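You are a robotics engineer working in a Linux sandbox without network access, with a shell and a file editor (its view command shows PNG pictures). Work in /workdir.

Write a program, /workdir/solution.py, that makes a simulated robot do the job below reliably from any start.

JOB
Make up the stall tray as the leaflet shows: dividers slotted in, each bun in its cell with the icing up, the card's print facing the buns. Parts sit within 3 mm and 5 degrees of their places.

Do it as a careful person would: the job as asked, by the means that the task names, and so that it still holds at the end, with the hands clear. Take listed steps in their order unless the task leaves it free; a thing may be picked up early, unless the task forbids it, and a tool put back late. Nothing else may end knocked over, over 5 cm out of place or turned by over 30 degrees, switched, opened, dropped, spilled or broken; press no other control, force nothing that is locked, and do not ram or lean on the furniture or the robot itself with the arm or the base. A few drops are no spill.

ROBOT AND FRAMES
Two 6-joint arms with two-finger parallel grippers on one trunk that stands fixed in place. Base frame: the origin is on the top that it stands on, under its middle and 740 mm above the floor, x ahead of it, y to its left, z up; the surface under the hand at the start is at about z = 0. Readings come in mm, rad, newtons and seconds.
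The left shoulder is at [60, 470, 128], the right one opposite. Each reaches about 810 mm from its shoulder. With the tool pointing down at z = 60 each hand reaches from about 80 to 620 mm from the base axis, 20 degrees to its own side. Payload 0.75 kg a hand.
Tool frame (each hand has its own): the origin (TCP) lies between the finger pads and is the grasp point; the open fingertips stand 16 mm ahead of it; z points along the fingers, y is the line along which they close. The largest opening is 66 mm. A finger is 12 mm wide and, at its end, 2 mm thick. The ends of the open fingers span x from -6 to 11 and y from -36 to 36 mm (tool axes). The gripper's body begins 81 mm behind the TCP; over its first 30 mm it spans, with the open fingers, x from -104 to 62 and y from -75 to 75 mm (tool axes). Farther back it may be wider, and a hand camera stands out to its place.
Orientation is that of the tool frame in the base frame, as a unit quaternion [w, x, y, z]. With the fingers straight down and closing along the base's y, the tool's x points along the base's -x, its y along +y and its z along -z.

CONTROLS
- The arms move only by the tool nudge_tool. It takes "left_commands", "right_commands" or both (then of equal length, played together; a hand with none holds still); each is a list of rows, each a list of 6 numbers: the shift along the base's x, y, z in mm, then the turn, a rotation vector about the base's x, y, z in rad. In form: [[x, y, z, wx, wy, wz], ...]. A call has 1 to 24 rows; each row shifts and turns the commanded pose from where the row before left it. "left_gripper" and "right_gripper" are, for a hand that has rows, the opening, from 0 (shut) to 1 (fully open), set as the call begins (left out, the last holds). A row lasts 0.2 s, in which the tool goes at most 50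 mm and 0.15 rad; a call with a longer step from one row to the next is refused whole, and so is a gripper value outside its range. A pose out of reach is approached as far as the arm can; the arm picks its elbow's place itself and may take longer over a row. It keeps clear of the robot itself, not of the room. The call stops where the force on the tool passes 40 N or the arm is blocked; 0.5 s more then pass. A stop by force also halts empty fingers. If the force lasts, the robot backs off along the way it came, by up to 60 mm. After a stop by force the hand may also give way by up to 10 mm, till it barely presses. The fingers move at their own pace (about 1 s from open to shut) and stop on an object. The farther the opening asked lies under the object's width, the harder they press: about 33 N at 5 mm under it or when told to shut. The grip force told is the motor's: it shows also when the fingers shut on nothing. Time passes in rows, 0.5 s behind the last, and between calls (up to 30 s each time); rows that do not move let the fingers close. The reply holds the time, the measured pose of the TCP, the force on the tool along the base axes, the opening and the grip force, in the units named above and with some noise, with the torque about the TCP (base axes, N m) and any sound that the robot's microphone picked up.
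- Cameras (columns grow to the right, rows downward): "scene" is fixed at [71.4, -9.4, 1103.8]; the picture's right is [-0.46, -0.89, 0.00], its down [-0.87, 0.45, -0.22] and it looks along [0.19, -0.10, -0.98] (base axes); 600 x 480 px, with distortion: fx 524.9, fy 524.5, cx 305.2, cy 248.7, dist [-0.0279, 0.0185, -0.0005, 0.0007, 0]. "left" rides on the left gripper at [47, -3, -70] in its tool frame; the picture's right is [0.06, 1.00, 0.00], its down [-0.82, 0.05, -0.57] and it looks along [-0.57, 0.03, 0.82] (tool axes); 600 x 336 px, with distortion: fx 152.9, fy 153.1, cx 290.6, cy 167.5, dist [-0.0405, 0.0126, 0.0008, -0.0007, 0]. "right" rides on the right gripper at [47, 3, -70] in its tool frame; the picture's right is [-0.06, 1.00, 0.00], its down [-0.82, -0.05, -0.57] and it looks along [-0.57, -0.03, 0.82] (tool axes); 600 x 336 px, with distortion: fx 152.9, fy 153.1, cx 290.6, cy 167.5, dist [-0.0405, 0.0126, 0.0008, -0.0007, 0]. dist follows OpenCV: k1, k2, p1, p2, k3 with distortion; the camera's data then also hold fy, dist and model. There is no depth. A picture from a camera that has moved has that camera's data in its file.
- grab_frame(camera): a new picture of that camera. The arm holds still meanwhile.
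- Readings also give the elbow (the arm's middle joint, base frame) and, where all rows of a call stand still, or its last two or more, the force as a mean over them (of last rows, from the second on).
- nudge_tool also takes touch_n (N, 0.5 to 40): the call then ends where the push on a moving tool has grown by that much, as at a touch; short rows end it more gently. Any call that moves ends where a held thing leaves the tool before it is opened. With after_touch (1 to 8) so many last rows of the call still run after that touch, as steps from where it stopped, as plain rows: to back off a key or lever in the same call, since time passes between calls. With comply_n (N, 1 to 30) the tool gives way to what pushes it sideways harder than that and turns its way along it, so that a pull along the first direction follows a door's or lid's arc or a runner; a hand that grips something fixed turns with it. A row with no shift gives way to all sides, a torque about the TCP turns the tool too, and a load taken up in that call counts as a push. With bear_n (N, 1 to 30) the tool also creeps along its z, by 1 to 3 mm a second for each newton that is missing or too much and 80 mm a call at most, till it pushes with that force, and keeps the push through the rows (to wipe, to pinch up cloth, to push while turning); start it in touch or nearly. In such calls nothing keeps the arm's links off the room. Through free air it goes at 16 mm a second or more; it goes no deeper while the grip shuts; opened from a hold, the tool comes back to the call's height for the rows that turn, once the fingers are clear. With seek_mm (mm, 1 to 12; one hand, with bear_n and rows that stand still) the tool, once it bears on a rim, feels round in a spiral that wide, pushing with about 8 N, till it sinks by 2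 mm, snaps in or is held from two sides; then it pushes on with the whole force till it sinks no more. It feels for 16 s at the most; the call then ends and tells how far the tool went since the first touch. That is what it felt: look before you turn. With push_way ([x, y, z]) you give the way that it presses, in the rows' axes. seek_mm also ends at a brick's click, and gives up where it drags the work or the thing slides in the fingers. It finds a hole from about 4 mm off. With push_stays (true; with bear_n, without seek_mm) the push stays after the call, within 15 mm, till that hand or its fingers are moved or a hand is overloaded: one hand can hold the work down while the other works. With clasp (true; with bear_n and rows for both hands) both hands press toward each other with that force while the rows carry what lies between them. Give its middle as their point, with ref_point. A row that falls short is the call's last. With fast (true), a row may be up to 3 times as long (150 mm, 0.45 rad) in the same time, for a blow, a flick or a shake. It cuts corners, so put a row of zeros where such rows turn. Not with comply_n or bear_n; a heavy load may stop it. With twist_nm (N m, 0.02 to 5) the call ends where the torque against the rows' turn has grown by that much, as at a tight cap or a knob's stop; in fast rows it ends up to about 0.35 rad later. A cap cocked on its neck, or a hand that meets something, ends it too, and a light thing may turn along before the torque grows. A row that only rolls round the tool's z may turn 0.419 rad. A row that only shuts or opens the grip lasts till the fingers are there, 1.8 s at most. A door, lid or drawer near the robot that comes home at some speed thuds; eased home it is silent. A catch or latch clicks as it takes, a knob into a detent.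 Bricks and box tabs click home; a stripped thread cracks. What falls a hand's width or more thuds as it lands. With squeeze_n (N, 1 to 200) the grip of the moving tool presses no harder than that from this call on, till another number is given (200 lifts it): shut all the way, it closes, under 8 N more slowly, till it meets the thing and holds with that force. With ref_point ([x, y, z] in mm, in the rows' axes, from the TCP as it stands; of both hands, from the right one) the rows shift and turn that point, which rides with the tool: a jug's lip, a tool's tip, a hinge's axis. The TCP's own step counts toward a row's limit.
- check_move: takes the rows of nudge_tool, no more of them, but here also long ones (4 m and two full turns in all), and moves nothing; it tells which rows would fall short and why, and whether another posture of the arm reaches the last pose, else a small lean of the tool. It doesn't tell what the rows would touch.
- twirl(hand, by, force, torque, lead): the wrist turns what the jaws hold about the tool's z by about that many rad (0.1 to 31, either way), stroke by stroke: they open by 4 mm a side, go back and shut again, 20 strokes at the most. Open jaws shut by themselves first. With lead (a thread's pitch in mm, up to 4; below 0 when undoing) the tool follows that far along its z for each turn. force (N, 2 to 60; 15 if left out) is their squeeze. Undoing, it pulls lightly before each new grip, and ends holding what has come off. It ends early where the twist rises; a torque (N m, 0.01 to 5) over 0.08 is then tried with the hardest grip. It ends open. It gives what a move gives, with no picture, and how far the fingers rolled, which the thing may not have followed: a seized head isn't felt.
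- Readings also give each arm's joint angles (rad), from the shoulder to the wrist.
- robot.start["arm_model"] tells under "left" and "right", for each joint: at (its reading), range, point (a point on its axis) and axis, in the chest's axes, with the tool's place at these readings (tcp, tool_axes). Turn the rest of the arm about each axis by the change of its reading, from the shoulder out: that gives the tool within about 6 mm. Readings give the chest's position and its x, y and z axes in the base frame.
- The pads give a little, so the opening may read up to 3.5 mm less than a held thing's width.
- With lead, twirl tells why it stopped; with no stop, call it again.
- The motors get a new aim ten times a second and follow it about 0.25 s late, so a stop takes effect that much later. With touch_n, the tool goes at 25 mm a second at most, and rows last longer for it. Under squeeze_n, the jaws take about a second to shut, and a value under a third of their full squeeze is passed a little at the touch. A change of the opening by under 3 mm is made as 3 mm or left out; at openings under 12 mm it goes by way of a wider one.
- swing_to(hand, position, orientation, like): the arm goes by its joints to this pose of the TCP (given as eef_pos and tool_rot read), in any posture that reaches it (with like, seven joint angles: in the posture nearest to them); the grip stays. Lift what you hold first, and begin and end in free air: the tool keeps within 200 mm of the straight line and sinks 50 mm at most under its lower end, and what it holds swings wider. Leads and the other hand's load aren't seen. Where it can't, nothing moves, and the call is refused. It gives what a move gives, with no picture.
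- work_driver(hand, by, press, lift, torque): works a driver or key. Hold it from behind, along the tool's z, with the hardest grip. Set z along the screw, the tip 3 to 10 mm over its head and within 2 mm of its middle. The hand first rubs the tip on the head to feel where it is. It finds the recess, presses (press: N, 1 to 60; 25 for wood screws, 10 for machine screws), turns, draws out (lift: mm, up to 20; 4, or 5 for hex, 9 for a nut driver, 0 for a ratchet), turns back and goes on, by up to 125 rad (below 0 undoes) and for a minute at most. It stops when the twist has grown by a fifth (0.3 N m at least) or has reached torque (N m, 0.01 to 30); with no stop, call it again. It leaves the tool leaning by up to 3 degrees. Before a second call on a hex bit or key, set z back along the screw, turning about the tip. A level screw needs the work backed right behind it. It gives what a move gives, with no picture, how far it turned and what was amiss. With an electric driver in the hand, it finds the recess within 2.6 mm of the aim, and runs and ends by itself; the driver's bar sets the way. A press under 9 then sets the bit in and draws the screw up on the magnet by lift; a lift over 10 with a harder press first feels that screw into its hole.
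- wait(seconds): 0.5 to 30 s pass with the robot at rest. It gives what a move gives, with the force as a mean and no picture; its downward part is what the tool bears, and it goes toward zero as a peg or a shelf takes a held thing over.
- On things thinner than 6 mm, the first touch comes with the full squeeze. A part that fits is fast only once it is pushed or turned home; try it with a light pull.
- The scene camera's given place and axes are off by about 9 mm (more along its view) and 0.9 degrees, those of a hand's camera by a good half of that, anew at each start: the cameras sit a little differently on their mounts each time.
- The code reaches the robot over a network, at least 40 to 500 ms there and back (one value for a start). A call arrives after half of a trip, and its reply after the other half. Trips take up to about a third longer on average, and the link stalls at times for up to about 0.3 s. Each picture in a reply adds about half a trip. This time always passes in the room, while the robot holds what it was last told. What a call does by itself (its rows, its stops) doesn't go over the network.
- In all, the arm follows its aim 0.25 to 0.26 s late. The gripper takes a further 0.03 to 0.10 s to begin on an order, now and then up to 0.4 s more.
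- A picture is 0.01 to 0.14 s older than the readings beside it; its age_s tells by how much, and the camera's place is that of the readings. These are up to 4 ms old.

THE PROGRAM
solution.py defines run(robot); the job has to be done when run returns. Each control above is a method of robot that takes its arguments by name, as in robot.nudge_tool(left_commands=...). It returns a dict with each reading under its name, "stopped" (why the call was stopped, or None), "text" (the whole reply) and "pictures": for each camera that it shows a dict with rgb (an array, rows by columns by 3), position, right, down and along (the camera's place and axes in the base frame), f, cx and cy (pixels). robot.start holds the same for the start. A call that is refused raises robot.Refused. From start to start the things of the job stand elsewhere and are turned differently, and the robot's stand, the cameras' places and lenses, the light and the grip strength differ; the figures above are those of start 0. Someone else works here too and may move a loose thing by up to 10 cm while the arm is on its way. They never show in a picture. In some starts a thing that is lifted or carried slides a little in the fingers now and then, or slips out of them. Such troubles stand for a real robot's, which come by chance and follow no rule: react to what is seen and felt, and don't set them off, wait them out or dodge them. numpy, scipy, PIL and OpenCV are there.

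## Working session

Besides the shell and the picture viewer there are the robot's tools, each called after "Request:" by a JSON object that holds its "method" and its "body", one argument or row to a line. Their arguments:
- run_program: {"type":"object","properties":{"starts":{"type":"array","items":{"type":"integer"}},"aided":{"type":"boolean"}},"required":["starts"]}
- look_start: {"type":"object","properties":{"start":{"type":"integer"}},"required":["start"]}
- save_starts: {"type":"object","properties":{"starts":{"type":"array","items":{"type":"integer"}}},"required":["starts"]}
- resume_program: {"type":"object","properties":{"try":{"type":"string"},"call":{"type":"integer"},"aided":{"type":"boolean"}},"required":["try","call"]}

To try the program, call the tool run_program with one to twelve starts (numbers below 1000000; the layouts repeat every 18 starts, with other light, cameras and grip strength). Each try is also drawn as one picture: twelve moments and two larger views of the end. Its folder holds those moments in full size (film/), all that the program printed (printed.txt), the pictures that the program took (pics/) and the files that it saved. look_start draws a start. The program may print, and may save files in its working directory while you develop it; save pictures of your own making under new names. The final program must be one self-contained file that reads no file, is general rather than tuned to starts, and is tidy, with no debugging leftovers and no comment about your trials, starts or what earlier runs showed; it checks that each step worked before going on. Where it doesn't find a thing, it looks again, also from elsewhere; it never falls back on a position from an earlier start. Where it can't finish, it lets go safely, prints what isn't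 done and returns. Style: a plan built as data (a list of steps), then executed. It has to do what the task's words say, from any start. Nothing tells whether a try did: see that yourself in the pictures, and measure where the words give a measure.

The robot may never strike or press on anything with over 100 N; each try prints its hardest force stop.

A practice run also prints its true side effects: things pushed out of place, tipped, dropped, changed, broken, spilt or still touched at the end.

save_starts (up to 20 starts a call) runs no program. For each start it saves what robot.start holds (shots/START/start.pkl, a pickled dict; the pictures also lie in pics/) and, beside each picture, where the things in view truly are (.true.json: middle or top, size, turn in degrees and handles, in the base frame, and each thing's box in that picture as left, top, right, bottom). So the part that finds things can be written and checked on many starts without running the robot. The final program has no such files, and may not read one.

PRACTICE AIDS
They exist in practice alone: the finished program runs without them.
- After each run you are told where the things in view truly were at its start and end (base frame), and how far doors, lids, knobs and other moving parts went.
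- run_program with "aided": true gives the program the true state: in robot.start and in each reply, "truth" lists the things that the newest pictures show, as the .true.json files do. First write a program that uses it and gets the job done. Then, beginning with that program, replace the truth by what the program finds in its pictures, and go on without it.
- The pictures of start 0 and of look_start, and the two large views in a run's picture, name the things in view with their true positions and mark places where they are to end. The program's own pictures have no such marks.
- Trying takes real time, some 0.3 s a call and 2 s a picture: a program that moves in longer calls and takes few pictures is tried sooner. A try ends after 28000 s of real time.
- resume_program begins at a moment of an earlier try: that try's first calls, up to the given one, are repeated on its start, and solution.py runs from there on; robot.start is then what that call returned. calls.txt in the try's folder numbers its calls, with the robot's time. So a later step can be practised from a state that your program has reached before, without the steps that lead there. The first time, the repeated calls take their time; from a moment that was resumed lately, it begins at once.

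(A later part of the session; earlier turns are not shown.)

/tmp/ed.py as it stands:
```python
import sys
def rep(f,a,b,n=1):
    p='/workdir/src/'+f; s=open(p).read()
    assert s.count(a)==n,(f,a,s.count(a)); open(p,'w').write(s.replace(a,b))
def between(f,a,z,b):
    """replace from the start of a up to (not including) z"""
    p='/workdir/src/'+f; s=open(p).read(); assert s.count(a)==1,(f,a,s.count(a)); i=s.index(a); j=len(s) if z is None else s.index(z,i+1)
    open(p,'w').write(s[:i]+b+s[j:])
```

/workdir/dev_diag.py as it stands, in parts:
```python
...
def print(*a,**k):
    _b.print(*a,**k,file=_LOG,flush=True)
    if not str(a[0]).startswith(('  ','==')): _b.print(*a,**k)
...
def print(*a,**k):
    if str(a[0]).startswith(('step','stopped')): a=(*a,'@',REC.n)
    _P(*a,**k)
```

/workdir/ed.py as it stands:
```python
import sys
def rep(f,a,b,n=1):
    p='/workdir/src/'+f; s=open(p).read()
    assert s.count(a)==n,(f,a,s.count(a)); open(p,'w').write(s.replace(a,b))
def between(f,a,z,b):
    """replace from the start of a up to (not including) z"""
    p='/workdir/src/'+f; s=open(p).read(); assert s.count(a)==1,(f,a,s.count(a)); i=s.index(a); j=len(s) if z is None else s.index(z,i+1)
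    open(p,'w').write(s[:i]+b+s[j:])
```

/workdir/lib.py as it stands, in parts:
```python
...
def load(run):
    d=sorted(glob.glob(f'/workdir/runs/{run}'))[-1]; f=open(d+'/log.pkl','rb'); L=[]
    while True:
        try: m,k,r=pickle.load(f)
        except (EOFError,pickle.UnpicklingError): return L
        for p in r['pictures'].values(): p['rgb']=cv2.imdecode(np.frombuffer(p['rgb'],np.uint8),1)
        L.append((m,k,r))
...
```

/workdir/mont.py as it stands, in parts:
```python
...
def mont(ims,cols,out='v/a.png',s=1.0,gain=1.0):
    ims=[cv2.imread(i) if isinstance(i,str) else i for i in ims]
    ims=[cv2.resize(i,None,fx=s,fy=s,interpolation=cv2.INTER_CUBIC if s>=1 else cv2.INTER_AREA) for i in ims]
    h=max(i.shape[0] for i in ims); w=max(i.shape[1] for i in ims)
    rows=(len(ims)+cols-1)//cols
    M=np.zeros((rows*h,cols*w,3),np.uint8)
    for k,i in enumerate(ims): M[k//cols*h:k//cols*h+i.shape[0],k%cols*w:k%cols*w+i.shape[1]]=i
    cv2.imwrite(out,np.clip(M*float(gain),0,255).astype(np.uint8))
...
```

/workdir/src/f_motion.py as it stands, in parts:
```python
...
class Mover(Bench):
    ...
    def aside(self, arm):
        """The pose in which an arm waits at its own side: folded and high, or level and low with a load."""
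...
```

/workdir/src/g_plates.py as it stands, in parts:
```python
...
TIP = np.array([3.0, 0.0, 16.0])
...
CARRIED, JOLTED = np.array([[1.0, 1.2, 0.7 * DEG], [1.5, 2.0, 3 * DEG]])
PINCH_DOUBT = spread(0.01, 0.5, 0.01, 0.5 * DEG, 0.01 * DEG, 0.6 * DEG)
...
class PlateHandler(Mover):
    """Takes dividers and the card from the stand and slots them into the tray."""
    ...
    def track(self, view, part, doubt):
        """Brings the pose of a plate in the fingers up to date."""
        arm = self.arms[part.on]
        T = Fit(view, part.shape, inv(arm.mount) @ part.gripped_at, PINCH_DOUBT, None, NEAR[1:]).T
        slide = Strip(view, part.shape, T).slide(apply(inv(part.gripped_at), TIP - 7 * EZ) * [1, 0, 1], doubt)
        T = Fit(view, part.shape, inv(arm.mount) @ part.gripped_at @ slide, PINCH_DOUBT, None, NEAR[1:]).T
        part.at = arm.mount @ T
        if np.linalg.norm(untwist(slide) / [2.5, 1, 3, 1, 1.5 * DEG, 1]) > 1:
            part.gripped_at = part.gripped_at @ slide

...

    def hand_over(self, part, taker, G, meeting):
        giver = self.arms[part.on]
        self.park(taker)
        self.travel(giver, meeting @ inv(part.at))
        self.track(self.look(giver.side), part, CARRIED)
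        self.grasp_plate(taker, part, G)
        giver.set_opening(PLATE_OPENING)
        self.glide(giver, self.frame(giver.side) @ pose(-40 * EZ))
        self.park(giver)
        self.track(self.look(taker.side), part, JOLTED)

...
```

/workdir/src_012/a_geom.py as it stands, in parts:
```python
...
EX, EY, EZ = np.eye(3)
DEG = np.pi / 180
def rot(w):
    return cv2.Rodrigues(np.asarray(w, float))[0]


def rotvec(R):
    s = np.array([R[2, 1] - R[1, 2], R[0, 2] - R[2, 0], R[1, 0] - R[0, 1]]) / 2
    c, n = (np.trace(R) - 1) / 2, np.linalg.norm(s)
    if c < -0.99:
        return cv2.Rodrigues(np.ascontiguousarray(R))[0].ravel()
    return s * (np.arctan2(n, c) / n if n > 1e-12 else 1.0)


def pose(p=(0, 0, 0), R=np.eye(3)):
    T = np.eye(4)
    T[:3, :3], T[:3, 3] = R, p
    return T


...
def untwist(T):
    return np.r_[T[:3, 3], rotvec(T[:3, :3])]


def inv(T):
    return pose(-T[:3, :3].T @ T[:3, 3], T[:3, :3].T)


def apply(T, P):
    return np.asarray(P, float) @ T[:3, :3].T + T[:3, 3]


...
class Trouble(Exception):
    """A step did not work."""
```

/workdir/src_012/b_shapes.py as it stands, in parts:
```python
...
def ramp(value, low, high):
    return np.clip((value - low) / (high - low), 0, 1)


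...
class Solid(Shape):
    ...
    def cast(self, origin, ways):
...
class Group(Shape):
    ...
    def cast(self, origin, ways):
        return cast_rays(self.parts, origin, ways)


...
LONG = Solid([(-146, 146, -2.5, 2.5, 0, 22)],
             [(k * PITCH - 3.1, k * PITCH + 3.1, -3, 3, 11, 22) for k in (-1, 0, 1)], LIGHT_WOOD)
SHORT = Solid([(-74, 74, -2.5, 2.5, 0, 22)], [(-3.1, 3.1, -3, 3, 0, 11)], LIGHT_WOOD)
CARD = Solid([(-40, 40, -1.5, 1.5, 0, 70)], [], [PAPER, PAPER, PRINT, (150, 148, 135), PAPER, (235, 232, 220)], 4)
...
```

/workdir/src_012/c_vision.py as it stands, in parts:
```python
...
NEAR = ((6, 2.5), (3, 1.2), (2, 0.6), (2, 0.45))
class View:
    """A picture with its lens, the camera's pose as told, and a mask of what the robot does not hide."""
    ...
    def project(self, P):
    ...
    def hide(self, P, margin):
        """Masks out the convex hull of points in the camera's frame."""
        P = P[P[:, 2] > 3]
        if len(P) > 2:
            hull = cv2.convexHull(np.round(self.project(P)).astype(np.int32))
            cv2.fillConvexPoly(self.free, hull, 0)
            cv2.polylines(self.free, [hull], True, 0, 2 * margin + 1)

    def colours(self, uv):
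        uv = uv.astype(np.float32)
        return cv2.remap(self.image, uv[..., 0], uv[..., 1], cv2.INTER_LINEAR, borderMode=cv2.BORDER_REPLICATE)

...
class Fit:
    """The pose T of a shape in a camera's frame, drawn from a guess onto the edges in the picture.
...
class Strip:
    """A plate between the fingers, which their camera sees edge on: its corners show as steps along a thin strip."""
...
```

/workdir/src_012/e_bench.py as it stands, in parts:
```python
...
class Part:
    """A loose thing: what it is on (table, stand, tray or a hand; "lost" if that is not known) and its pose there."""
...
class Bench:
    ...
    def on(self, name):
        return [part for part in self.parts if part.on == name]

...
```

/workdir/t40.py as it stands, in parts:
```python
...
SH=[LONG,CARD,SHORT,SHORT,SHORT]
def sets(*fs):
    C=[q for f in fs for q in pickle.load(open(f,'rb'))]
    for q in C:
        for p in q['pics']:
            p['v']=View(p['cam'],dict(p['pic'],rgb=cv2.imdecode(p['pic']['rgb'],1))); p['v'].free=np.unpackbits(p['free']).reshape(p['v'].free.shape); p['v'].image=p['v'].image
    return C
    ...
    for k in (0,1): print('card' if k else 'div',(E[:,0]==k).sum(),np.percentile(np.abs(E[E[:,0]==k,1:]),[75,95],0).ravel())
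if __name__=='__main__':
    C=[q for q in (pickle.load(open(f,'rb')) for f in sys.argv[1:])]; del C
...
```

View /workdir/v/a.png

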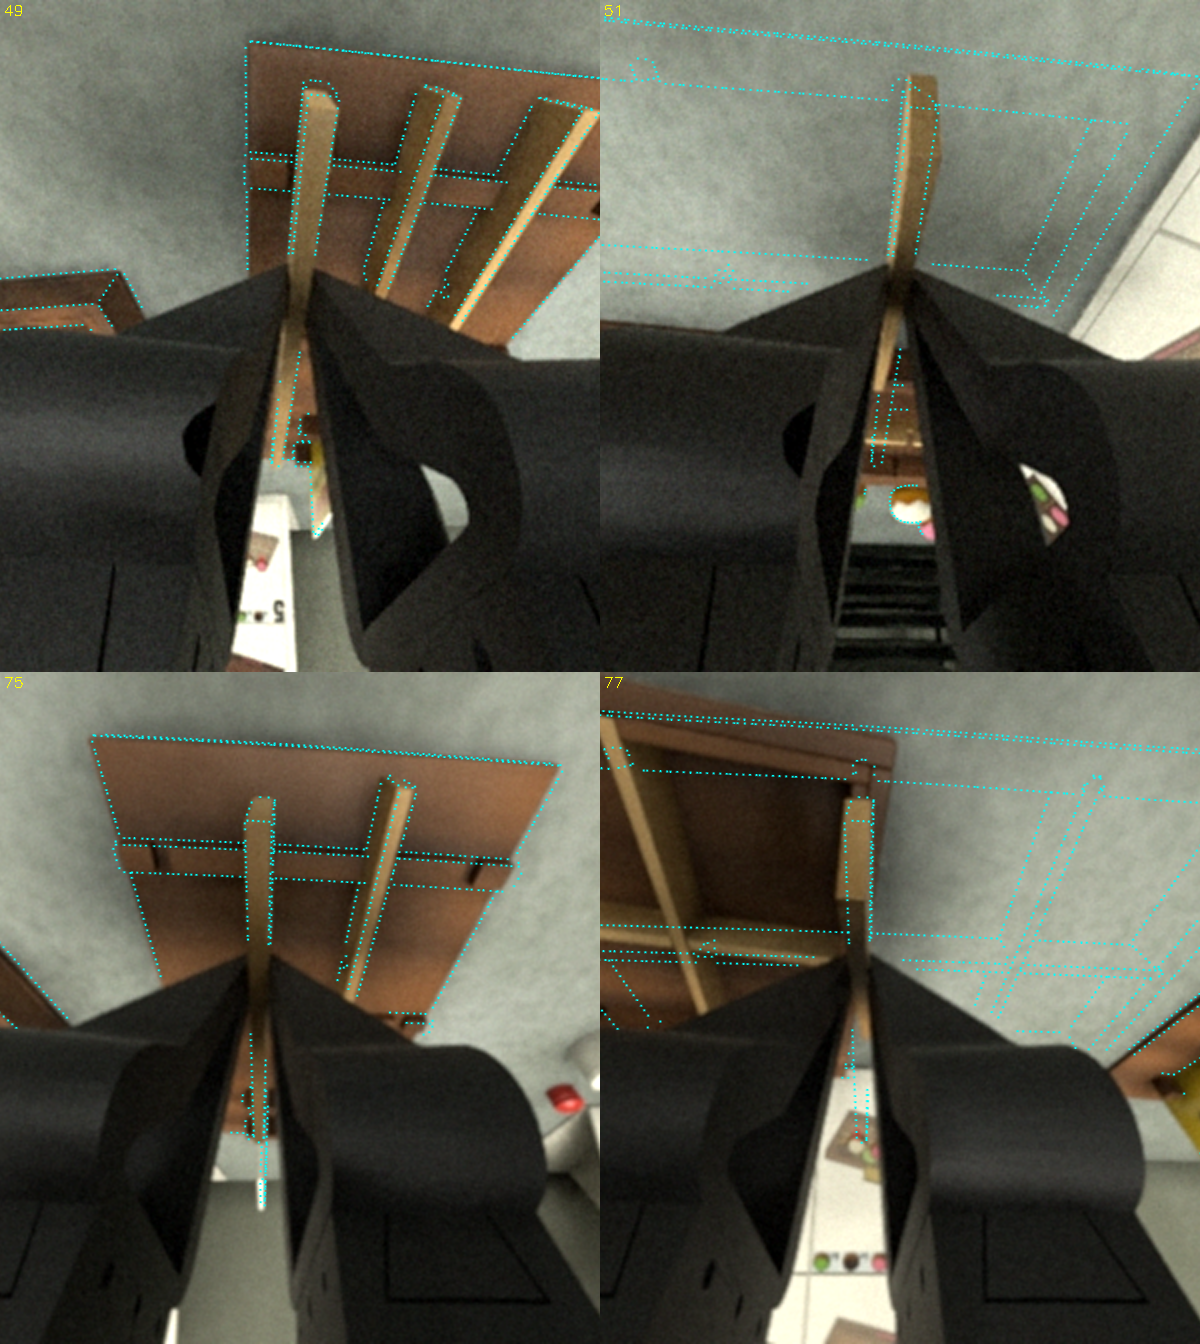

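```bash
cd /workdir && cat > t41.py <<'E'
"""rectified strips; true pose approximated from tilt+centre"""
from t40 import *
def true_at(q,p,at):
    """pose of plate in tool frame matching the true middle and tilt (sign by nearest)"""
    sh=SH[q['k']]; mid=sh.bounds.mean(0); best=None
    for a in np.arange(-50,50,.25)*DEG:
        T=at@pose(mid,rot(EY*a))@pose(-mid); t=np.degrees(np.arccos(min(T[:3,2]@p['up'],1)))
        c=abs(t-p['tilt'])+0.05*abs(a)/DEG
        if best is None or c<best[0]: best=(c,T)
    T=best[1]; e=apply(inv(T),p['true'])-mid
    return T@pose(e*[1,0,1])
def rect(v,shape,T,half=9):
    eye=inv(T)[:3,3]*[1,0,1]; R=Strip.RAYS[::2]; ways=np.c_[np.sin(R),0*R,-np.cos(R)]; d=shape.cast(eye,ways)[0]; hit=np.isfinite(d)
    P=eye+ways*np.interp(R,R[hit],d[hit])[:,None]; Q=apply(T,P+np.linspace(-half,half,37)[:,None,None]*EY)
    im=np.clip(v.colours(v.project(Q))[...,::-1]*1.5,0,255).astype(np.uint8).copy()
    C=np.array([a for a,b in shape.edges if abs(a[1]-b[1])>1])*[1,0,1]; op=shape.cast(eye,C-eye)[0]>.995
    for c in C[op]:
        u=int((np.arctan2(c[0]-eye[0],eye[2]-c[2])-R[0])/(2*Strip.STEP)); im[:5,max(u,0):u+1]=im[-5:,max(u,0):u+1]=(255,255,0)
    return im if eye[0]<0 else im[:,::-1].copy()
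if __name__=='__main__':
    C=sets('pl1.pkl','pl2.pkl'); ims=[]
    for q in C:
        if q['k'] not in eval(sys.argv[1]): continue
        ps=[p for p in q['pics'] if p['true'] is not None]
        for p in ps[:int(sys.argv[2])*2:2]:
            sh=SH[q['k']]; at=true_at(q,p,q['at0']); T=Fit(p['v'],sh,inv(q['mount'])@at,PINCH_DOUBT,None,NEAR[1:]).T
            im=rect(p['v'],sh,T); cv2.putText(im,'%s %d l%.0f'%(q['run'][1:].replace('_start',':'),p['n'],np.degrees(np.arccos(-at[2,2]))),(3,15),0,.45,(0,255,255)); ims.append(np.vstack([im,im[:2]*0]))
    print(len(ims)); ims=ims[:56]; mont(ims,2)
E
python3 t41.py "(2,3,4)" 1
```

```text
22
```

View /workdir/v/a.png

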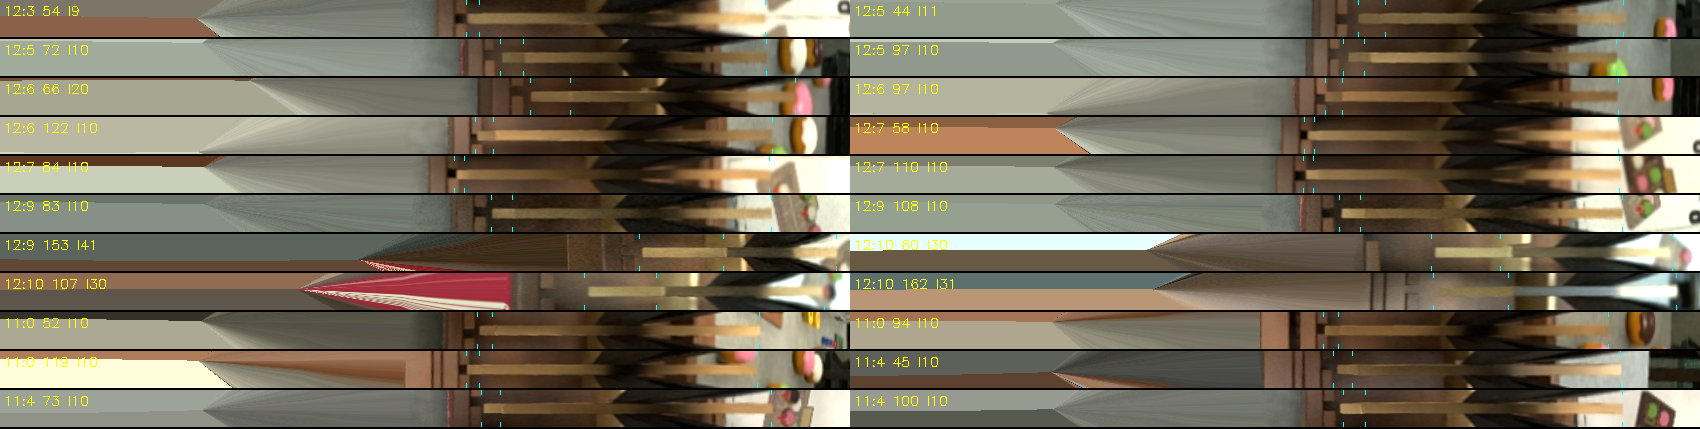

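```bash
cd /workdir && python3 t41.py "(0,1)" 2
```

```text
34
```

View /workdir/v/a.png

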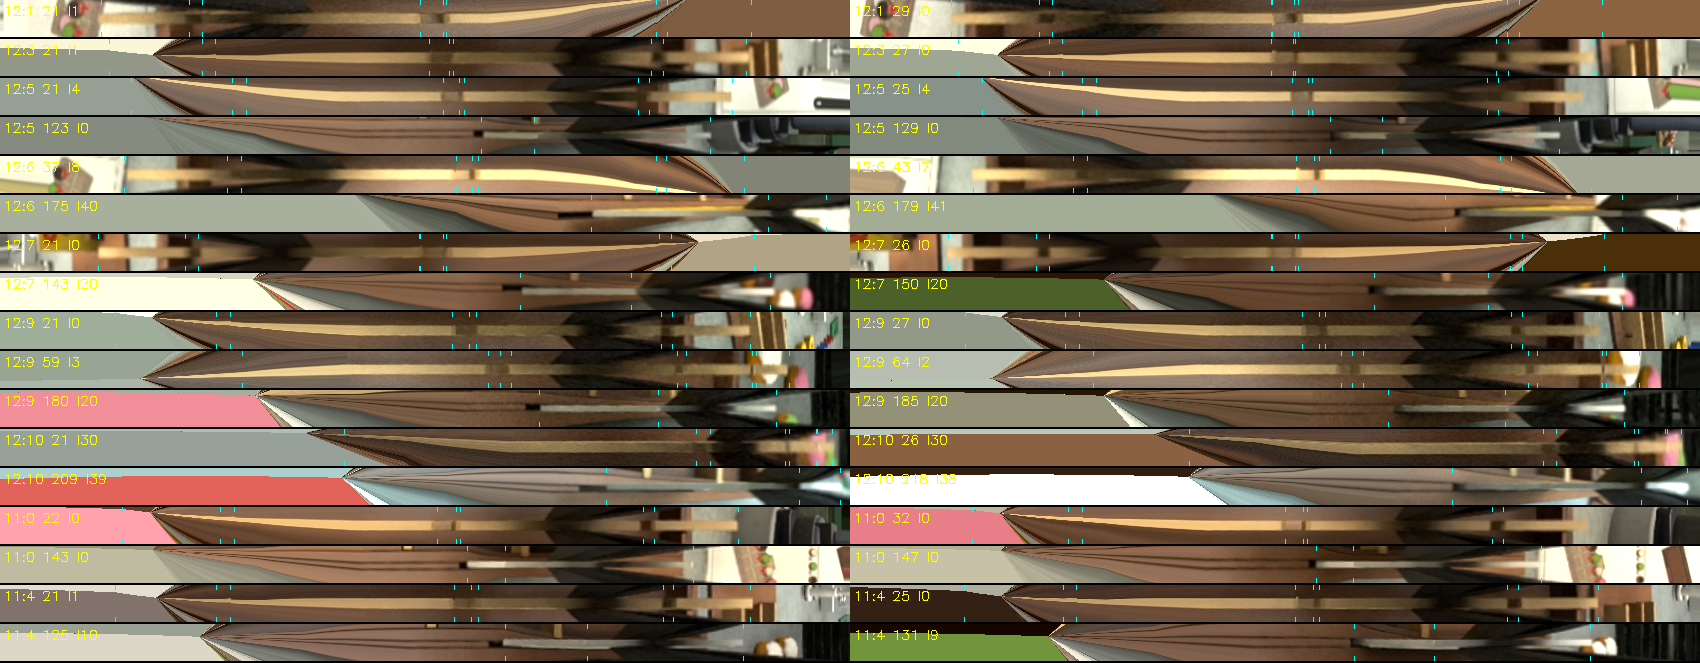

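```bash
cd /workdir && cat > t42.py <<'E'
from t41 import *
def feats(v,shape,T):
    R=Strip.RAYS[::5]; eye=inv(T)[:3,3]*[1,0,1]; ways=np.c_[np.sin(R),0*R,-np.cos(R)]; d=shape.cast(eye,ways)[0]; hit=np.isfinite(d)
    d=np.interp(R,R[hit],d[hit]); P=eye+ways*d[:,None]; h=shape.bounds[1,1]
    def col(ys):
        Q=apply(T,P+np.array(ys)[...,None]*EY); return np.log(v.colours(v.project(Q)).mean(0)+12)
    c=col(np.array([-.4,0,.4])[:,None]*h); px=apply(T,P)[:,2]/v.focal[0]
    Q=apply(T,P); uv=v.project(Q); inpic=(Q[:,2]>15)&((uv>1)&(uv<np.array([598,334]))).all(1)
    sides=[col([s*(h+k*px) for k in (2,3)]) for s in (1,-1)]
    ridge=np.min([np.linalg.norm(c-s,axis=1) for s in sides],0); rmax=np.max([np.linalg.norm(c-s,axis=1) for s in sides],0)
    tint=c@[[-1,1],[2,-1],[-1,0]]; ok=hit&inpic; lit=np.exp(c).mean(1)-12
    td=np.linalg.norm(tint-np.median(tint[ok],axis=0),axis=1)
    inside=ndimage.binary_erosion(hit,iterations=4); outside=ndimage.binary_dilation(hit,iterations=40)&~ndimage.binary_dilation(hit,iterations=4)
    k=(inside|outside)&inpic
    return np.c_[inside,td,ridge,lit,rmax][k]
C=sets('pl1.pkl','pl2.pkl'); F={0:[],1:[]}
for q in C:
    for p in [p for p in q['pics'] if p['true'] is not None][:4]:
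        sh=SH[q['k']]; at=true_at(q,p,q['at0']); T=Fit(p['v'],sh,inv(q['mount'])@at,PINCH_DOUBT,None,NEAR[1:]).T
        F[int(q['k']==1)].append(feats(p['v'],sh,T))
for k in F:
    X=np.vstack(F[k]); print('card' if k else 'div',len(X),X[:,0].mean())
    for lo,hi in ((0,30),(30,999)):
        Y=X[(X[:,3]>=lo)&(X[:,3]<hi)]; tb=[0,.06,.1,.15,.2,.3,9]; rb=[0,.04,.08,.15,.3,.6,9]
        H=[np.histogram2d(Y[Y[:,0]==s,1],Y[Y[:,0]==s,2],[tb,rb])[0] for s in (1,0)]
        print('lit',lo,'rows tint',tb,'cols ridge',rb); 
        print(np.c_[np.log((H[0]+1)/(X[:,0]==1).sum()/((H[1]+1)/(X[:,0]==0).sum())).round(1),(100*H[0]/(X[:,0]==1).sum()).round(),(100*H[1]/(X[:,0]==0).sum()).round()])
E
python3 t42.py
```

```text
div 20486 0.737869764717368
lit 0 rows tint [0, 0.06, 0.1, 0.15, 0.2, 0.3, 9] cols ridge [0, 0.04, 0.08, 0.15, 0.3, 0.6, 9]
[[ 0.8  1.9  3.7  4.5  5.1  5.4  0.   0.   1.   2.   3.   4.   0.   0.   0.   0.   0.   0. ]
 [ 0.4  0.9  2.2  2.2  2.1  3.4  0.   0.   0.   1.   1.   1.   0.   0.   0.   0.   0.   0. ]
 [-1.5 -0.5  0.9  0.6  1.   2.1  0.   0.   0.   0.   0.   0.   0.   0.   0.   0.   0.   0. ]
 [-3.  -1.6 -1.1 -0.6 -0.9 -0.7  0.   0.   0.   0.   0.   0.   1.   1.   1.   0.   0.   0. ]
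 [-3.5 -3.9 -3.7 -3.7 -2.7 -2.2  0.   0.   0.   0.   0.   0.   1.   1.   1.   1.   1.   1. ]
 [-1.  -2.8 -3.  -3.4 -3.7 -3.4  0.   0.   0.   0.   0.   0.   0.   0.   0.   0.   0.   0. ]]
lit 30 rows tint [0, 0.06, 0.1, 0.15, 0.2, 0.3, 9] cols ridge [0, 0.04, 0.08, 0.15, 0.3, 0.6, 9]
[[ 0.3  1.2  2.4  3.9  4.8  6.6  0.   0.   3.   7.  16.  54.   0.   0.   0.   0.   0.   0. ]
 [-2.9 -3.7 -0.   0.7  0.6  2.4  0.   0.   0.   1.   1.   2.   0.   0.   0.   1.   0.   0. ]
 [-5.7 -5.5 -4.  -2.5 -1.6 -0.2  0.   0.   0.   0.   0.   0.   2.   2.   1.   1.   1.   0. ]
 [-7.5 -6.1 -5.2 -2.5 -2.8 -2.7  0.   0.   0.   0.   0.   0.  12.   6.   5.   3.   2.   0. ]
 [-8.3 -7.3 -6.5 -4.  -1.5 -2.5  0.   0.   0.   0.   0.   0.  26.   9.   4.   2.   1.   1. ]
 [-5.1 -5.  -5.2 -5.6 -5.5 -4.3  0.   0.   0.   0.   0.   0.   1.   1.   1.   2.   2.   0. ]]
card 3812 0.6322140608604407
lit 0 rows tint [0, 0.06, 0.1, 0.15, 0.2, 0.3, 9] cols ridge [0, 0.04, 0.08, 0.15, 0.3, 0.6, 9]
[[-1.8 -1.2 -0.6  1.1  2.2  3.9  0.   0.   1.   2.   3.   4.   1.   1.   2.   1.   0.   0. ]
 [-3.5 -1.4 -1.4  0.5  1.   1.   0.   0.   0.   1.   1.   1.   1.   1.   2.   1.   0.   0. ]
 [-2.8 -3.  -2.  -1.7 -0.8  1.2  0.   0.   0.   0.   0.   0.   1.   2.   2.   2.   0.   0. ]
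 [-2.5 -3.2 -2.2 -2.2 -0.5 -0.5  0.   0.   0.   0.   0.   0.   0.   1.   1.   1.   0.   0. ]
 [-1.9 -2.2 -2.3 -2.9 -1.9 -2.2  0.   0.   0.   0.   0.   0.   0.   0.   0.   1.   0.   1. ]
 [-0.5 -0.5 -0.5 -3.2 -1.6 -2.7  0.   0.   0.   0.   0.   0.   0.   0.   0.   1.   0.   1. ]]
lit 30 rows tint [0, 0.06, 0.1, 0.15, 0.2, 0.3, 9] cols ridge [0, 0.04, 0.08, 0.15, 0.3, 0.6, 9]
[[-2.7 -0.3  1.   2.7  2.7  5.5  0.   1.   3.  13.  13.  51.   7.   2.   1.   1.   1.   0. ]
 [-3.6 -3.  -1.8 -0.7 -0.5  1.3  0.   0.   0.   0.   0.   2.   1.   2.   1.   1.   1.   0. ]
 [-2.8 -3.  -2.9 -2.9 -3.2 -1.2  0.   0.   0.   0.   0.   0.   1.   1.   1.   1.   1.   0. ]
 [-2.7 -3.4 -2.1 -3.6 -3.8 -1.9  0.   0.   0.   0.   0.   0.   1.   1.   1.   1.   2.   0. ]
 [-5.5 -4.4 -4.9 -5.5 -4.2 -1.9  0.   0.   0.   0.   0.   0.  10.  13.  12.  10.   3.   0. ]
 [-1.9 -1.2 -2.2 -1.9 -2.2 -2.7  0.   0.   0.   0.   0.   0.   0.   0.   0.   0.   0.   1. ]]
```

```bash
cd /workdir && python3 - <<'E'
from ed import *
between('c_vision.py','    def shows(self, P):','    def hide(','''    def covers(self, P):
        """Whether points, in the camera's frame, lie in the picture."""
        uv = self.project(P)
        ahead = (P[..., 2] > 15) & (np.hypot(P[..., 0], P[..., 1]) < 1.9 * P[..., 2])
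        return ahead & ((uv > 2.5) & (uv < np.array(self.free.shape[::-1]) - 3.5)).all(-1)

    def shows(self, P):
        """Whether such points lie in the part of the picture that the robot does not hide."""
        seen = self.covers(P)
        u, v = np.round(self.project(P[seen])).astype(int).T
        seen[seen] = self.free[v, u] > 0
        return seen

''')
between('c_vision.py','class Strip:','class TopView:','''class Strip:
    """A plate between the fingers, which their camera sees edge on: a thin ridge of one tint, with steps at corners."""

    STEP = 0.1 * DEG
    RAYS = np.arange(-850, 850) * STEP
    SEARCH = (((12, 8, 55 * DEG), (33, 13, 161), 4.5), ((1.5, 2, 1.2 * DEG), (31, 21, 25), 1.7))
    SWUNG, KNOCKED = np.array([[1.5, 2.5, 25 * DEG], [6, 5, 12 * DEG]])
    AREA, P1, P2 = 0.02, 4, 6

    def __init__(self, view, shape, T):
        def sample(aside):
            return np.log(view.colours(view.project(apply(T, P + aside[..., None] * EY))).mean(0) + 12)

        self.eye, half = inv(T)[:3, 3] * [1, 0, 1], shape.bounds[1, 1]
        self.corners = np.array([a for a, b in shape.edges if abs(a[1] - b[1]) > 1]) * [1, 0, 1]
        self.open = shape.cast(self.eye, self.corners - self.eye)[0] > 0.995
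        ways = np.c_[np.sin(self.RAYS), 0 * self.RAYS, -np.cos(self.RAYS)]
        depth = shape.cast(self.eye, ways)[0]
        hit = np.isfinite(depth)
        P = self.eye + ways * np.interp(self.RAYS, self.RAYS[hit], depth[hit])[:, None]
        seen, beside = view.covers(apply(T, P)), half + np.outer([2, 3], apply(T, P)[:, 2] / view.focal[0])
        colour = sample(np.outer([-0.4, 0, 0.4], half))
        ridge = np.min([np.linalg.norm(colour - sample(way * beside), axis=1) for way in (1, -1)], axis=0)
        tint = colour @ [[-1, 1], [2, -1], [-1, 0]]
        unlike = np.linalg.norm(tint - np.median(tint[hit & seen], axis=0), axis=1)
        odds = np.clip(2 * np.log(20 * ridge + 0.4) - 55 * unlike + 0.5, -3, 3) * seen
        before, after = (np.roll(ndimage.uniform_filter1d(ramp(odds, -3, 3), 11), shift) for shift in (11, -11))
        sharp, broad = (ndimage.gaussian_filter1d(colour, sigma, axis=0, order=1) for sigma in (2, 10))
        size = np.linalg.norm(sharp, axis=1) - np.linalg.norm(broad, axis=1)
        steps = ramp(size, 0.008, 0.04) * (size == ndimage.maximum_filter1d(size, 7)) * seen
        self.marks = steps * [150 * after * (1.1 - before), 150 * before * (1.1 - after),
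                              20 + 40 * np.minimum(before, after)]
        self.area = np.cumsum(self.AREA * odds)

    def merit(self, moves, pad, blur):
        """The log odds of moves of the plate in its own plane: along x and z, and a turn about the pad."""
        first, last, inner = np.log1p(blur * ndimage.gaussian_filter1d(self.marks, blur))
        x, _, z = (self.corners - pad).T[:, :, None]
        cos, sin = np.cos(moves[:, 2]), np.sin(moves[:, 2])
        angle = np.arctan2(cos * x + sin * z + moves[:, 0] + pad[0] - self.eye[0],
                           sin * x - cos * z - moves[:, 1] - pad[2] + self.eye[2])
        ray = np.clip(np.round((angle - self.RAYS[0]) / self.STEP).astype(int), 0, len(self.RAYS) - 1)
        low, high, ray = ray.min(0), ray.max(0), ray[self.open]
        between = (inner[ray] * (ray > low + 8) * (ray < high - 8)).sum(0)
        return first[low] + last[high] + between + self.area[high] - self.area[low]

    def slide(self, pad, doubt):
        """How the plate has most likely slid and turned: mostly within the doubt, but at times it swings or is knocked."""
        best = np.zeros(3)
        for reach, counts, blur in self.SEARCH:
            ticks = map(np.linspace, np.negative(reach), reach, counts)
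            moves = best + np.stack(np.meshgrid(*ticks), -1).reshape(-1, 3)
            prior = [-((moves / sigma) ** 2).sum(1) / 2 - np.log(np.prod(sigma)) - rarity
                     for sigma, rarity in ((doubt, 0), (self.SWUNG, self.P1), (self.KNOCKED, self.P2))]
            best = moves[np.argmax(self.merit(moves, pad, blur) + np.max(prior, axis=0))]
        return pose(pad + (best[0], 0, best[1]), rot(EY * best[2])) @ pose(-pad)


''')
E
time python3 t40.py pl1.pkl pl2.pkl
```

```text
12:1 S l lean 10 51(0,0,32/21)
12:3 L l lean 0 38J(1,3,1/1)
12:3 S l lean 10 63J(-3,-1,1/0)
12:3 S l lean 10 77(0,0,54/30)
12:5 L l lean 0 21(2,-4,2/4) 23(1,-3,3/2) 25(1,-5,4/2)
12:5 S l lean 10 81J(-1,3,3/1) 83J(-3,3,2/0)
12:6 S l lean 10 106J(1,2,2/1) 108J(4,1,1/1)
12:6 S l lean 10 133J(2,3,2/1) 135J(2,3,3/1)
12:6 C r lean 40 175(-5,-8,2/2) 177(-5,-9,12/12) 179(-5,-8,13/12) 187J(-4,-8,12/11) 191J(-0,-14,16/8) 194J(-0,-13,7/1)
div 77 [1.13 1.19 1.15 2.08 3.1  2.23]
card 16 [ 2.13  8.05  1.14  5.04 13.23  6.23]
12:7 C l lean 20 150J(3,-1,9/10) 155J(-4,1,3/1)
12:9 L l lean 0 59(-6,-3,1/0) 61(-4,-2,1/1) 64J(-4,-2,3/3)
12:9 S r lean 40 160J(-3,-2,4/6) 163J(0,-3,3/1) 165J(-4,13,32/0)
12:9 C l lean 20 188J(-3,2,3/2) 194J(-3,2,5/4)
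12:10 L l lean 30 31J(3,-0,3/0)
12:10 S r lean 30 74J(2,0,1/1)
12:10 S r lean 30 115J(3,-0,7/5) 125J(4,1,4/4)Traceback (most recent call last):
  File "/workdir/t40.py", line 25, in <module>
    for f in sys.argv[1:]: ev(sets(f))
                           ~~^^^^^^^^^
  File "/workdir/t40.py", line 15, in ev
    PlateHandler.track(me,p['v'],part,JOLTED if p['jolt'] else CARRIED)
    ~~~~~~~~~~~~~~~~~~^^^^^^^^^^^^^^^^^^^^^^^^^^^^^^^^^^^^^^^^^^^^^^^^^
  File "/workdir/src/g_plates.py", line 114, in track
    slide = Strip(view, part.shape, T).slide(apply(inv(part.gripped_at), TIP - 7 * EZ) * [1, 0, 1], doubt)
            ~~~~~^^^^^^^^^^^^^^^^^^^^^
  File "/workdir/src/c_vision.py", line 135, in __init__
    P = self.eye + ways * np.interp(self.RAYS, self.RAYS[hit], depth[hit])[:, None]
                          ~~~~~~~~~^^^^^^^^^^^^^^^^^^^^^^^^^^^^^^^^^^^^^^^
    return interp_func(x, xp, fp, left, right)
ValueError: array of sample points is empty

real	0m8.658s
user	0m7.818s
sys	0m0.836s
```

```bash
cd /workdir && cat > t43.py <<'E'
"""t43.py run:n,n ... strips with estimate (green, top) and truth (cyan, bottom), odds (red)"""
from t41 import *
want={(a.split(':')[0],int(n)) for a in sys.argv[1:] for n in a.split(':')[1].split(',')}
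C=sets('pl1.pkl','pl2.pkl'); ims=[]
for q in C:
    if not any((q['run'],p['n']) in want for p in q['pics']): continue
    sh=SH[q['k']]; part=Part('p',sh,q['pics'][0]['cam'],q['at0']); part.gripped_at=q['at0']
    me=type('B',(),{'arms':{part.on:type('A',(),{'mount':q['mount'],'opening':np.ptp(part.shape.bounds[:,1])-1})}})()
    for p in q['pics'][:9]:
        g=part.gripped_at; v=p['v']
        try: PlateHandler.track(me,v,part,JOLTED if p['jolt'] else CARRIED)
        except Exception as e: print(e); break
        if (q['run'],p['n']) not in want: continue
        T=Fit(v,sh,inv(q['mount'])@g,PINCH_DOUBT,None,NEAR[1:]).T; S=Strip(v,sh,T); eye=S.eye; R=Strip.RAYS
        ways=np.c_[np.sin(R),0*R,-np.cos(R)]; d=sh.cast(eye,ways)[0]; hit=np.isfinite(d); P=eye+ways*np.interp(R,R[hit],d[hit])[:,None]
        im=np.clip(v.colours(v.project(apply(T,P+np.linspace(-9,9,70)[:,None,None]*EY)))[...,::-1]*1.5,0,255).astype(np.uint8)
        im=np.vstack([im,np.zeros((50,1700,3),np.uint8)])
        od=np.diff(S.area,prepend=0)/S.AREA; cv2.polylines(im,[np.c_[np.arange(1700),95-6*od].astype(np.int32)],False,(0,0,255))
        for k,c in enumerate(((255,0,255),(0,255,255))):
            for u in np.flatnonzero(S.marks[k]>2): im[int(119-5*np.log1p(S.marks[k][u])):,u]=c
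        for at,c,sl in ((g,(255,255,255),slice(0,6)),(part.at,(0,255,0),slice(6,20)),(None if p['true'] is None else true_at(q,p,q['at0']),(255,255,0),slice(56,70))):
            if at is None: continue
            M=inv(g)@at; Cn=apply(M,S.corners); op=sh.cast(apply(inv(M),eye)*[1,0,1],S.corners-apply(inv(M),eye)*[1,0,1])[0]>.995
            for cc in Cn[op]:
                u=int(np.clip((np.arctan2(cc[0]-eye[0],eye[2]-cc[2])-R[0])/Strip.STEP,0,1699)); im[sl,u]=c
        if eye[0]>0: im=im[:,::-1].copy()
        im=im[:,500:].copy(); cv2.putText(im,'%s %d %s'%(q['run'],p['n'],(untwist(inv(g)@part.at)[[0,2,4]]*[1,1,57]).round(1)),(3,35),0,.45,(0,255,255)); ims.append(im)
mont(ims,1)
E
python3 t43.py 012_start1:51 012_start3:63,77 012_start5:21,83 012_start6:108,175,191 012_start9:59,165
```

```text
(no output)
```

View /workdir/v/a.png

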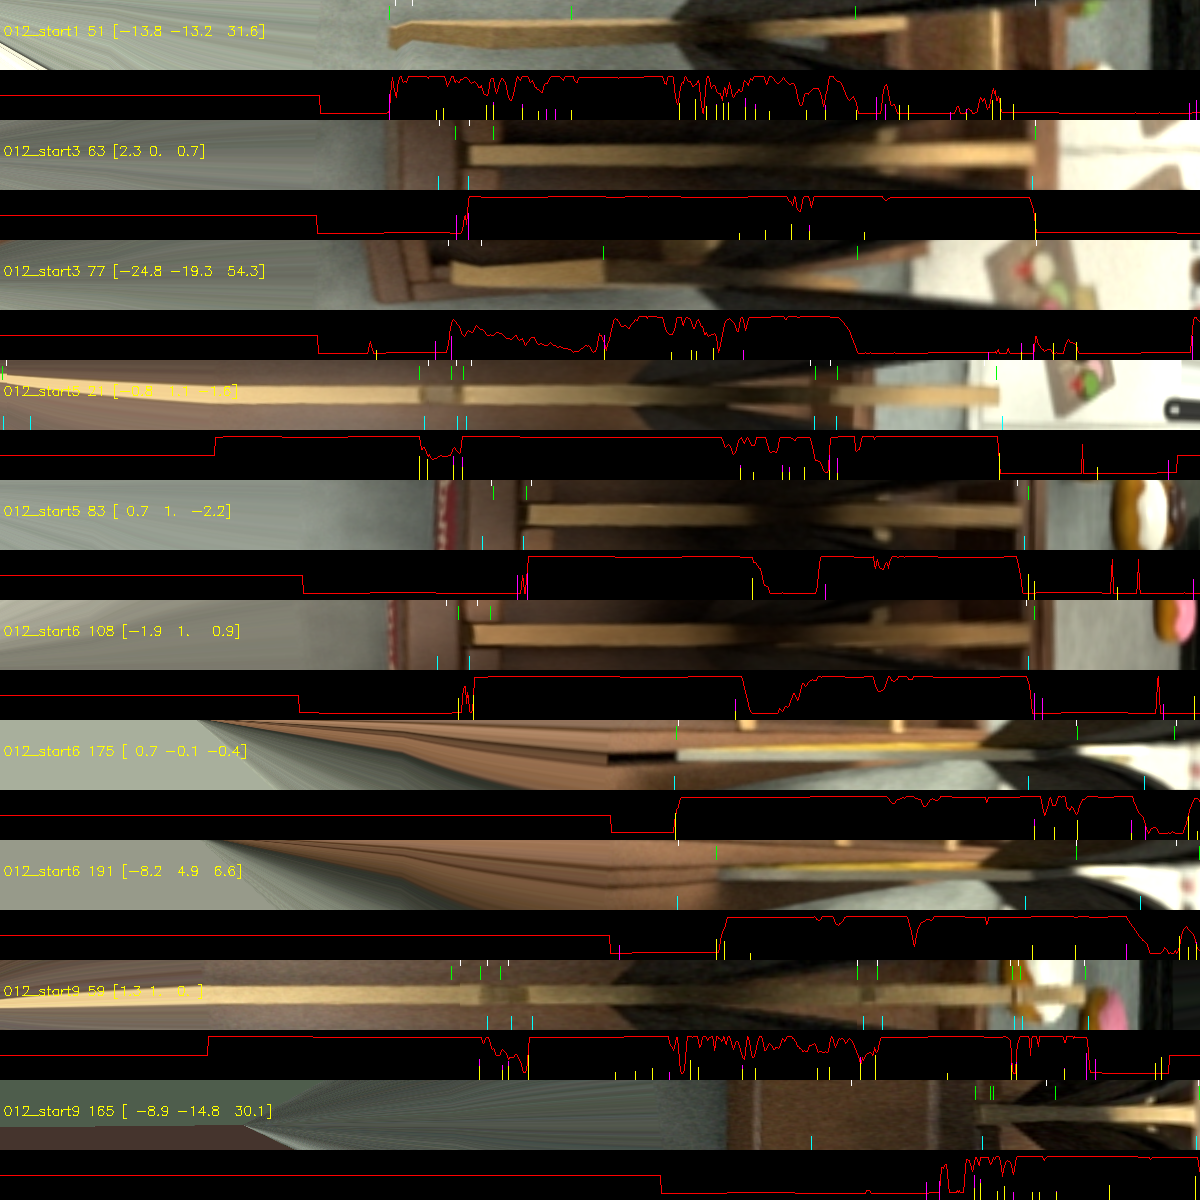

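```bash
cd /workdir && python3 - <<'E'
from ed import *
between('c_vision.py','        low, high, ray = ray.min(0)','    def slide(','''        merits = []
        for ends in (ray, ray[self.corners[:, 2] > 0]):
            low, high, within = ends.min(0), ends.max(0), ray[self.open]
            between = (inner[within] * (within > low + 8) * (within < high - 8)).sum(0)
            merits.append(first[low] + last[high] + between + self.area[high] - self.area[low])
        return np.max(merits, axis=0)

''')
rep('c_vision.py','''"""The log odds of moves of the plate in its own plane: along x and z, and a turn about the pad."""''','''"""The log odds of moves of the plate in its own plane: along x and z, and a turn about the pad.

        Its lower corners may be hidden in a slot."""''')
rep('g_plates.py','''        T = Fit(view, part.shape, inv(arm.mount) @ part.gripped_at @ slide,''','''        if abs(rotvec(slide[:3, :3])[1]) > 8 * DEG:
            raise Trouble(f"the {part.name} has swung in the fingers")
        T = Fit(view, part.shape, inv(arm.mount) @ part.gripped_at @ slide,''')
E
cat > t40.py <<'E'
from lib import *
SH=[LONG,CARD,SHORT,SHORT,SHORT]
def sets(*fs):
    C=[q for f in fs for q in pickle.load(open(f,'rb'))]
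    for q in C:
        for p in q['pics']:
            p['v']=View(p['cam'],dict(p['pic'],rgb=cv2.imdecode(p['pic']['rgb'],1))); p['v'].free=np.unpackbits(p['free']).reshape(p['v'].free.shape)
    return C
def holder(q):
    part=Part('p',SH[q['k']],q['pics'][0]['cam'],q['at0']); part.gripped_at=q['at0']
    return part,type('B',(),{'arms':{part.on:type('A',(),{'mount':q['mount'],'opening':np.ptp(part.shape.bounds[:,1])-1})}})()
def handed(q): return q['pics'][0]['caller']=='hand_over'
def ev(C,most=7,verbose=True):
    E=[]; sw=0
    for i,q in enumerate(C):
        part,me=holder(q); o=[]
        if handed(q): continue
        for p in q['pics'][:most]:
            try: PlateHandler.track(me,p['v'],part,JOLTED if p['jolt'] else CARRIED)
            except Trouble: o.append('%d SWUNG/%s'%(p['n'],p['tilt'])); sw+=1; continue
            tilt=np.degrees(np.arccos(min(part.at[:3,2]@p['up'],1))); dt=tilt-p['tilt'] if p['tilt'] is not None else 0
            e=np.zeros(3) if p['true'] is None else apply(inv(part.at),p['true'])-part.shape.bounds.mean(0)
            if p['true'] is not None: E.append((q['k']==1,e[0],e[2],dt))
            if max(abs(e[0]),abs(e[2]))>2.2 or abs(dt)>2.5: o.append('%d%s(%.0f,%.0f,%.0f/%s)'%(p['n'],'J'*p['jolt'],e[0],e[2],tilt,p['tilt']))
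        if o and verbose: print(q['run'][1:].replace('_start',':'),'LCSSS'[q['k']],part.on[0],'lean %.0f'%np.degrees(np.arccos(-q['at0'][2,2])),*o)
    E=np.array(E)
    for k in (0,1): print('card' if k else 'div',(E[:,0]==k).sum(),np.percentile(np.abs(E[E[:,0]==k,1:]),[75,95],0).ravel(),'mean',E[E[:,0]==k,1:].mean(0),end=' ')
    print('swung',sw)
def swing(C):
    """belief turned back by a: the plate seems to have swung by a"""
    for a in (-25,-15,15,25):
        hit={0:[],1:[],2:[]}
        for q in C:
            if handed(q): continue
            for p in q['pics'][:2]:
                part,me=holder(q); way=np.sign(inv(q['at0'])[0,3]); pad=apply(inv(q['at0']),TIP-7*EZ)*[1,0,1]
                part.at=part.gripped_at=q['at0']@pose(pad,rot(EY*way*a*DEG))@pose(-pad)
                try: PlateHandler.track(me,p['v'],part,CARRIED); hit[min(q['k'],2)].append(0)
                except Trouble: hit[min(q['k'],2)].append(1)
        print(a,{k:'%d/%d'%(sum(h),len(h)) for k,h in hit.items()})
if __name__=='__main__':
    C=sets(*sys.argv[1:]); ev(C); swing(C)
E
time python3 t40.py pl1.pkl pl2.pkl
```

```text
12:1 S l lean 10 51 SWUNG/21
12:3 L l lean 0 38J(1,3,1/1)
12:3 S l lean 10 77 SWUNG/30
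12:5 L l lean 0 21(2,-4,2/4) 23(1,-3,3/2) 25(1,-5,4/2)
12:5 S l lean 10 81J(-1,3,3/1) 83J(-2,2,2/0)
12:6 S l lean 10 106J(1,2,2/1)
12:6 S l lean 10 133J(2,3,2/1) 135J(1,2,2/1)
12:7 S l lean 10 60(2,0,5/5)
12:7 C l lean 20 150J(3,-1,9/10) 155J(-4,1,3/1)
12:9 L l lean 0 59(-6,-3,1/0) 61(-4,-2,1/1) 64J(-4,-2,3/3)
12:9 C l lean 20 188J(-3,2,3/2) 194J(-3,2,5/4)
12:10 L l lean 30 31J(3,-0,3/0)
11:0 L l lean 0 37J(1,-2,1/1)
11:4 S l lean 10 109J(2,2,3/2) 111J(2,2,2/0)
11:4 C l lean 10 131J(1,-3,11/11) 136J(-5,4,2/1)
div 145 [1.22 1.2  0.86 2.13 2.37 1.71] mean [0.1  0.18 0.17] card 26 [2.07 1.77 0.79 3.61 2.48 1.61] mean [-0.69  0.3   0.34] swung 2
-25 {0: '16/20', 1: '11/14', 2: '1/48'}
-15 {0: '18/20', 1: '13/14', 2: '23/48'}
15 {0: '17/20', 1: '10/14', 2: '39/48'}
25 {0: '12/20', 1: '10/14', 2: '37/48'}
real	0m21.627s
user	0m18.681s
sys	0m2.935s
```

```bash
cd /workdir && cat > t44.py <<'E'
from t40 import *
C=sets('pl1.pkl','pl2.pkl')
for a in (-25,-15,15,25):
  print('---',a); o=[]
  for q in C:
    if handed(q): continue
    for p in q['pics'][1:2]:
        part,me=holder(q); way=np.sign(inv(q['at0'])[0,3]); pad=apply(inv(q['at0']),TIP-7*EZ)*[1,0,1]
        g=q['at0']@pose(pad,rot(EY*way*a*DEG))@pose(-pad)
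        T=Fit(p['v'],part.shape,inv(q['mount'])@g,PINCH_DOUBT,None,NEAR[1:]).T
        s=Strip(p['v'],part.shape,T).slide(pad,CARRIED); d=apply(s,pad)-pad; th=rotvec(s[:3,:3])[1]/DEG*way
        if abs(th)<8: o.append('%s%.0f(%.0f,%.0f,%.0f)'%('LCSSS'[q['k']],np.degrees(np.arccos(-q['at0'][2,2])),d[0]*way,d[2],th))
  print(*o)
E
python3 t44.py
```

```text
--- -25
S10(0,2,1) S10(1,-0,0) S10(1,1,-1) S10(2,-2,0) S10(2,-2,0) S10(2,-2,0) S20(0,-0,-1) S10(0,-0,0) S10(1,-1,0) C30(-1,1,1) S10(-1,1,0) S10(-0,0,0) S10(-1,2,0) C20(-0,-1,0) L0(0,-1,1) S10(1,-1,0) S10(1,-1,0) S10(-2,-0,-0) C20(-0,1,-0) L30(-1,-9,-6) S20(0,0,-0) S20(-0,0,-0) S20(-0,0,-0) S10(0,-0,0) S10(0,-0,0) S10(1,-1,0) S10(1,-2,0) S10(1,-2,-0) S10(1,-0,0)
--- -15
S10(-1,0,-0) S10(-0,0,0) S10(-1,0,-0) L0(-0,0,0) S10(1,-0,0) S20(1,-1,0) S10(-0,0,0) L30(0,-2,-1) S20(1,0,0) S20(1,0,-0) S20(1,0,0) C30(1,-0,0) S10(-0,0,0) S10(0,0,-0) S10(0,-1,-0) S10(-0,-1,-1)
--- 15
S10(1,1,0) L0(-1,-1,-0) C30(-1,-0,-0) S10(0,0,0) S20(-0,0,-0) S20(-0,0,-0) S20(0,0,-0) C30(0,0,-0)
--- 25
L0(-0,-1,0) L0(-1,-1,-1) C30(1,1,-0) L0(1,1,0) S10(0,1,-0) S20(0,0,-0) S20(0,0,-0) S20(0,1,-0) C30(1,1,0) S10(3,1,0) C10(0,-1,-0)
```

```bash
cd /workdir && cat > t45.py <<'E'
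import t40; from t40 import *
C=sets('pl1.pkl','pl2.pkl')
for area,p1,p2 in eval(sys.argv[1]):
    Strip.AREA,Strip.P1,Strip.P2=area,p1,p2; print('==',area,p1,p2); ev(C,verbose=False); swing(C)
E
python3 t45.py "[(.04,4,6),(.04,2,6),(.07,3,6)]"
```

```text
== 0.04 4 6
div 145 [1.2  1.31 0.74 2.2  2.66 1.6 ] mean [0.07 0.17 0.14] card 26 [2.44 1.78 0.92 3.63 2.48 1.61] mean [-0.81  0.39  0.41] swung 2
-25 {0: '16/20', 1: '14/14', 2: '12/48'}
-15 {0: '19/20', 1: '14/14', 2: '29/48'}
15 {0: '18/20', 1: '10/14', 2: '39/48'}
25 {0: '14/20', 1: '11/14', 2: '38/48'}
== 0.04 2 6
div 145 [1.2  1.31 0.74 2.2  2.66 1.6 ] mean [0.07 0.17 0.14] card 26 [2.44 1.78 0.92 3.63 2.48 1.61] mean [-0.81  0.39  0.41] swung 2
-25 {0: '16/20', 1: '14/14', 2: '23/48'}
-15 {0: '20/20', 1: '14/14', 2: '31/48'}
15 {0: '19/20', 1: '12/14', 2: '40/48'}
25 {0: '14/20', 1: '13/14', 2: '39/48'}
== 0.07 3 6
div 145 [1.25 1.33 0.78 2.09 2.69 1.59] mean [0.03 0.23 0.19] card 26 [1.98 1.89 0.79 4.8  2.68 1.74] mean [-0.98  0.45  0.48] swung 2
-25 {0: '16/20', 1: '14/14', 2: '30/48'}
-15 {0: '19/20', 1: '14/14', 2: '32/48'}
15 {0: '20/20', 1: '13/14', 2: '40/48'}
25 {0: '15/20', 1: '13/14', 2: '39/48'}
```

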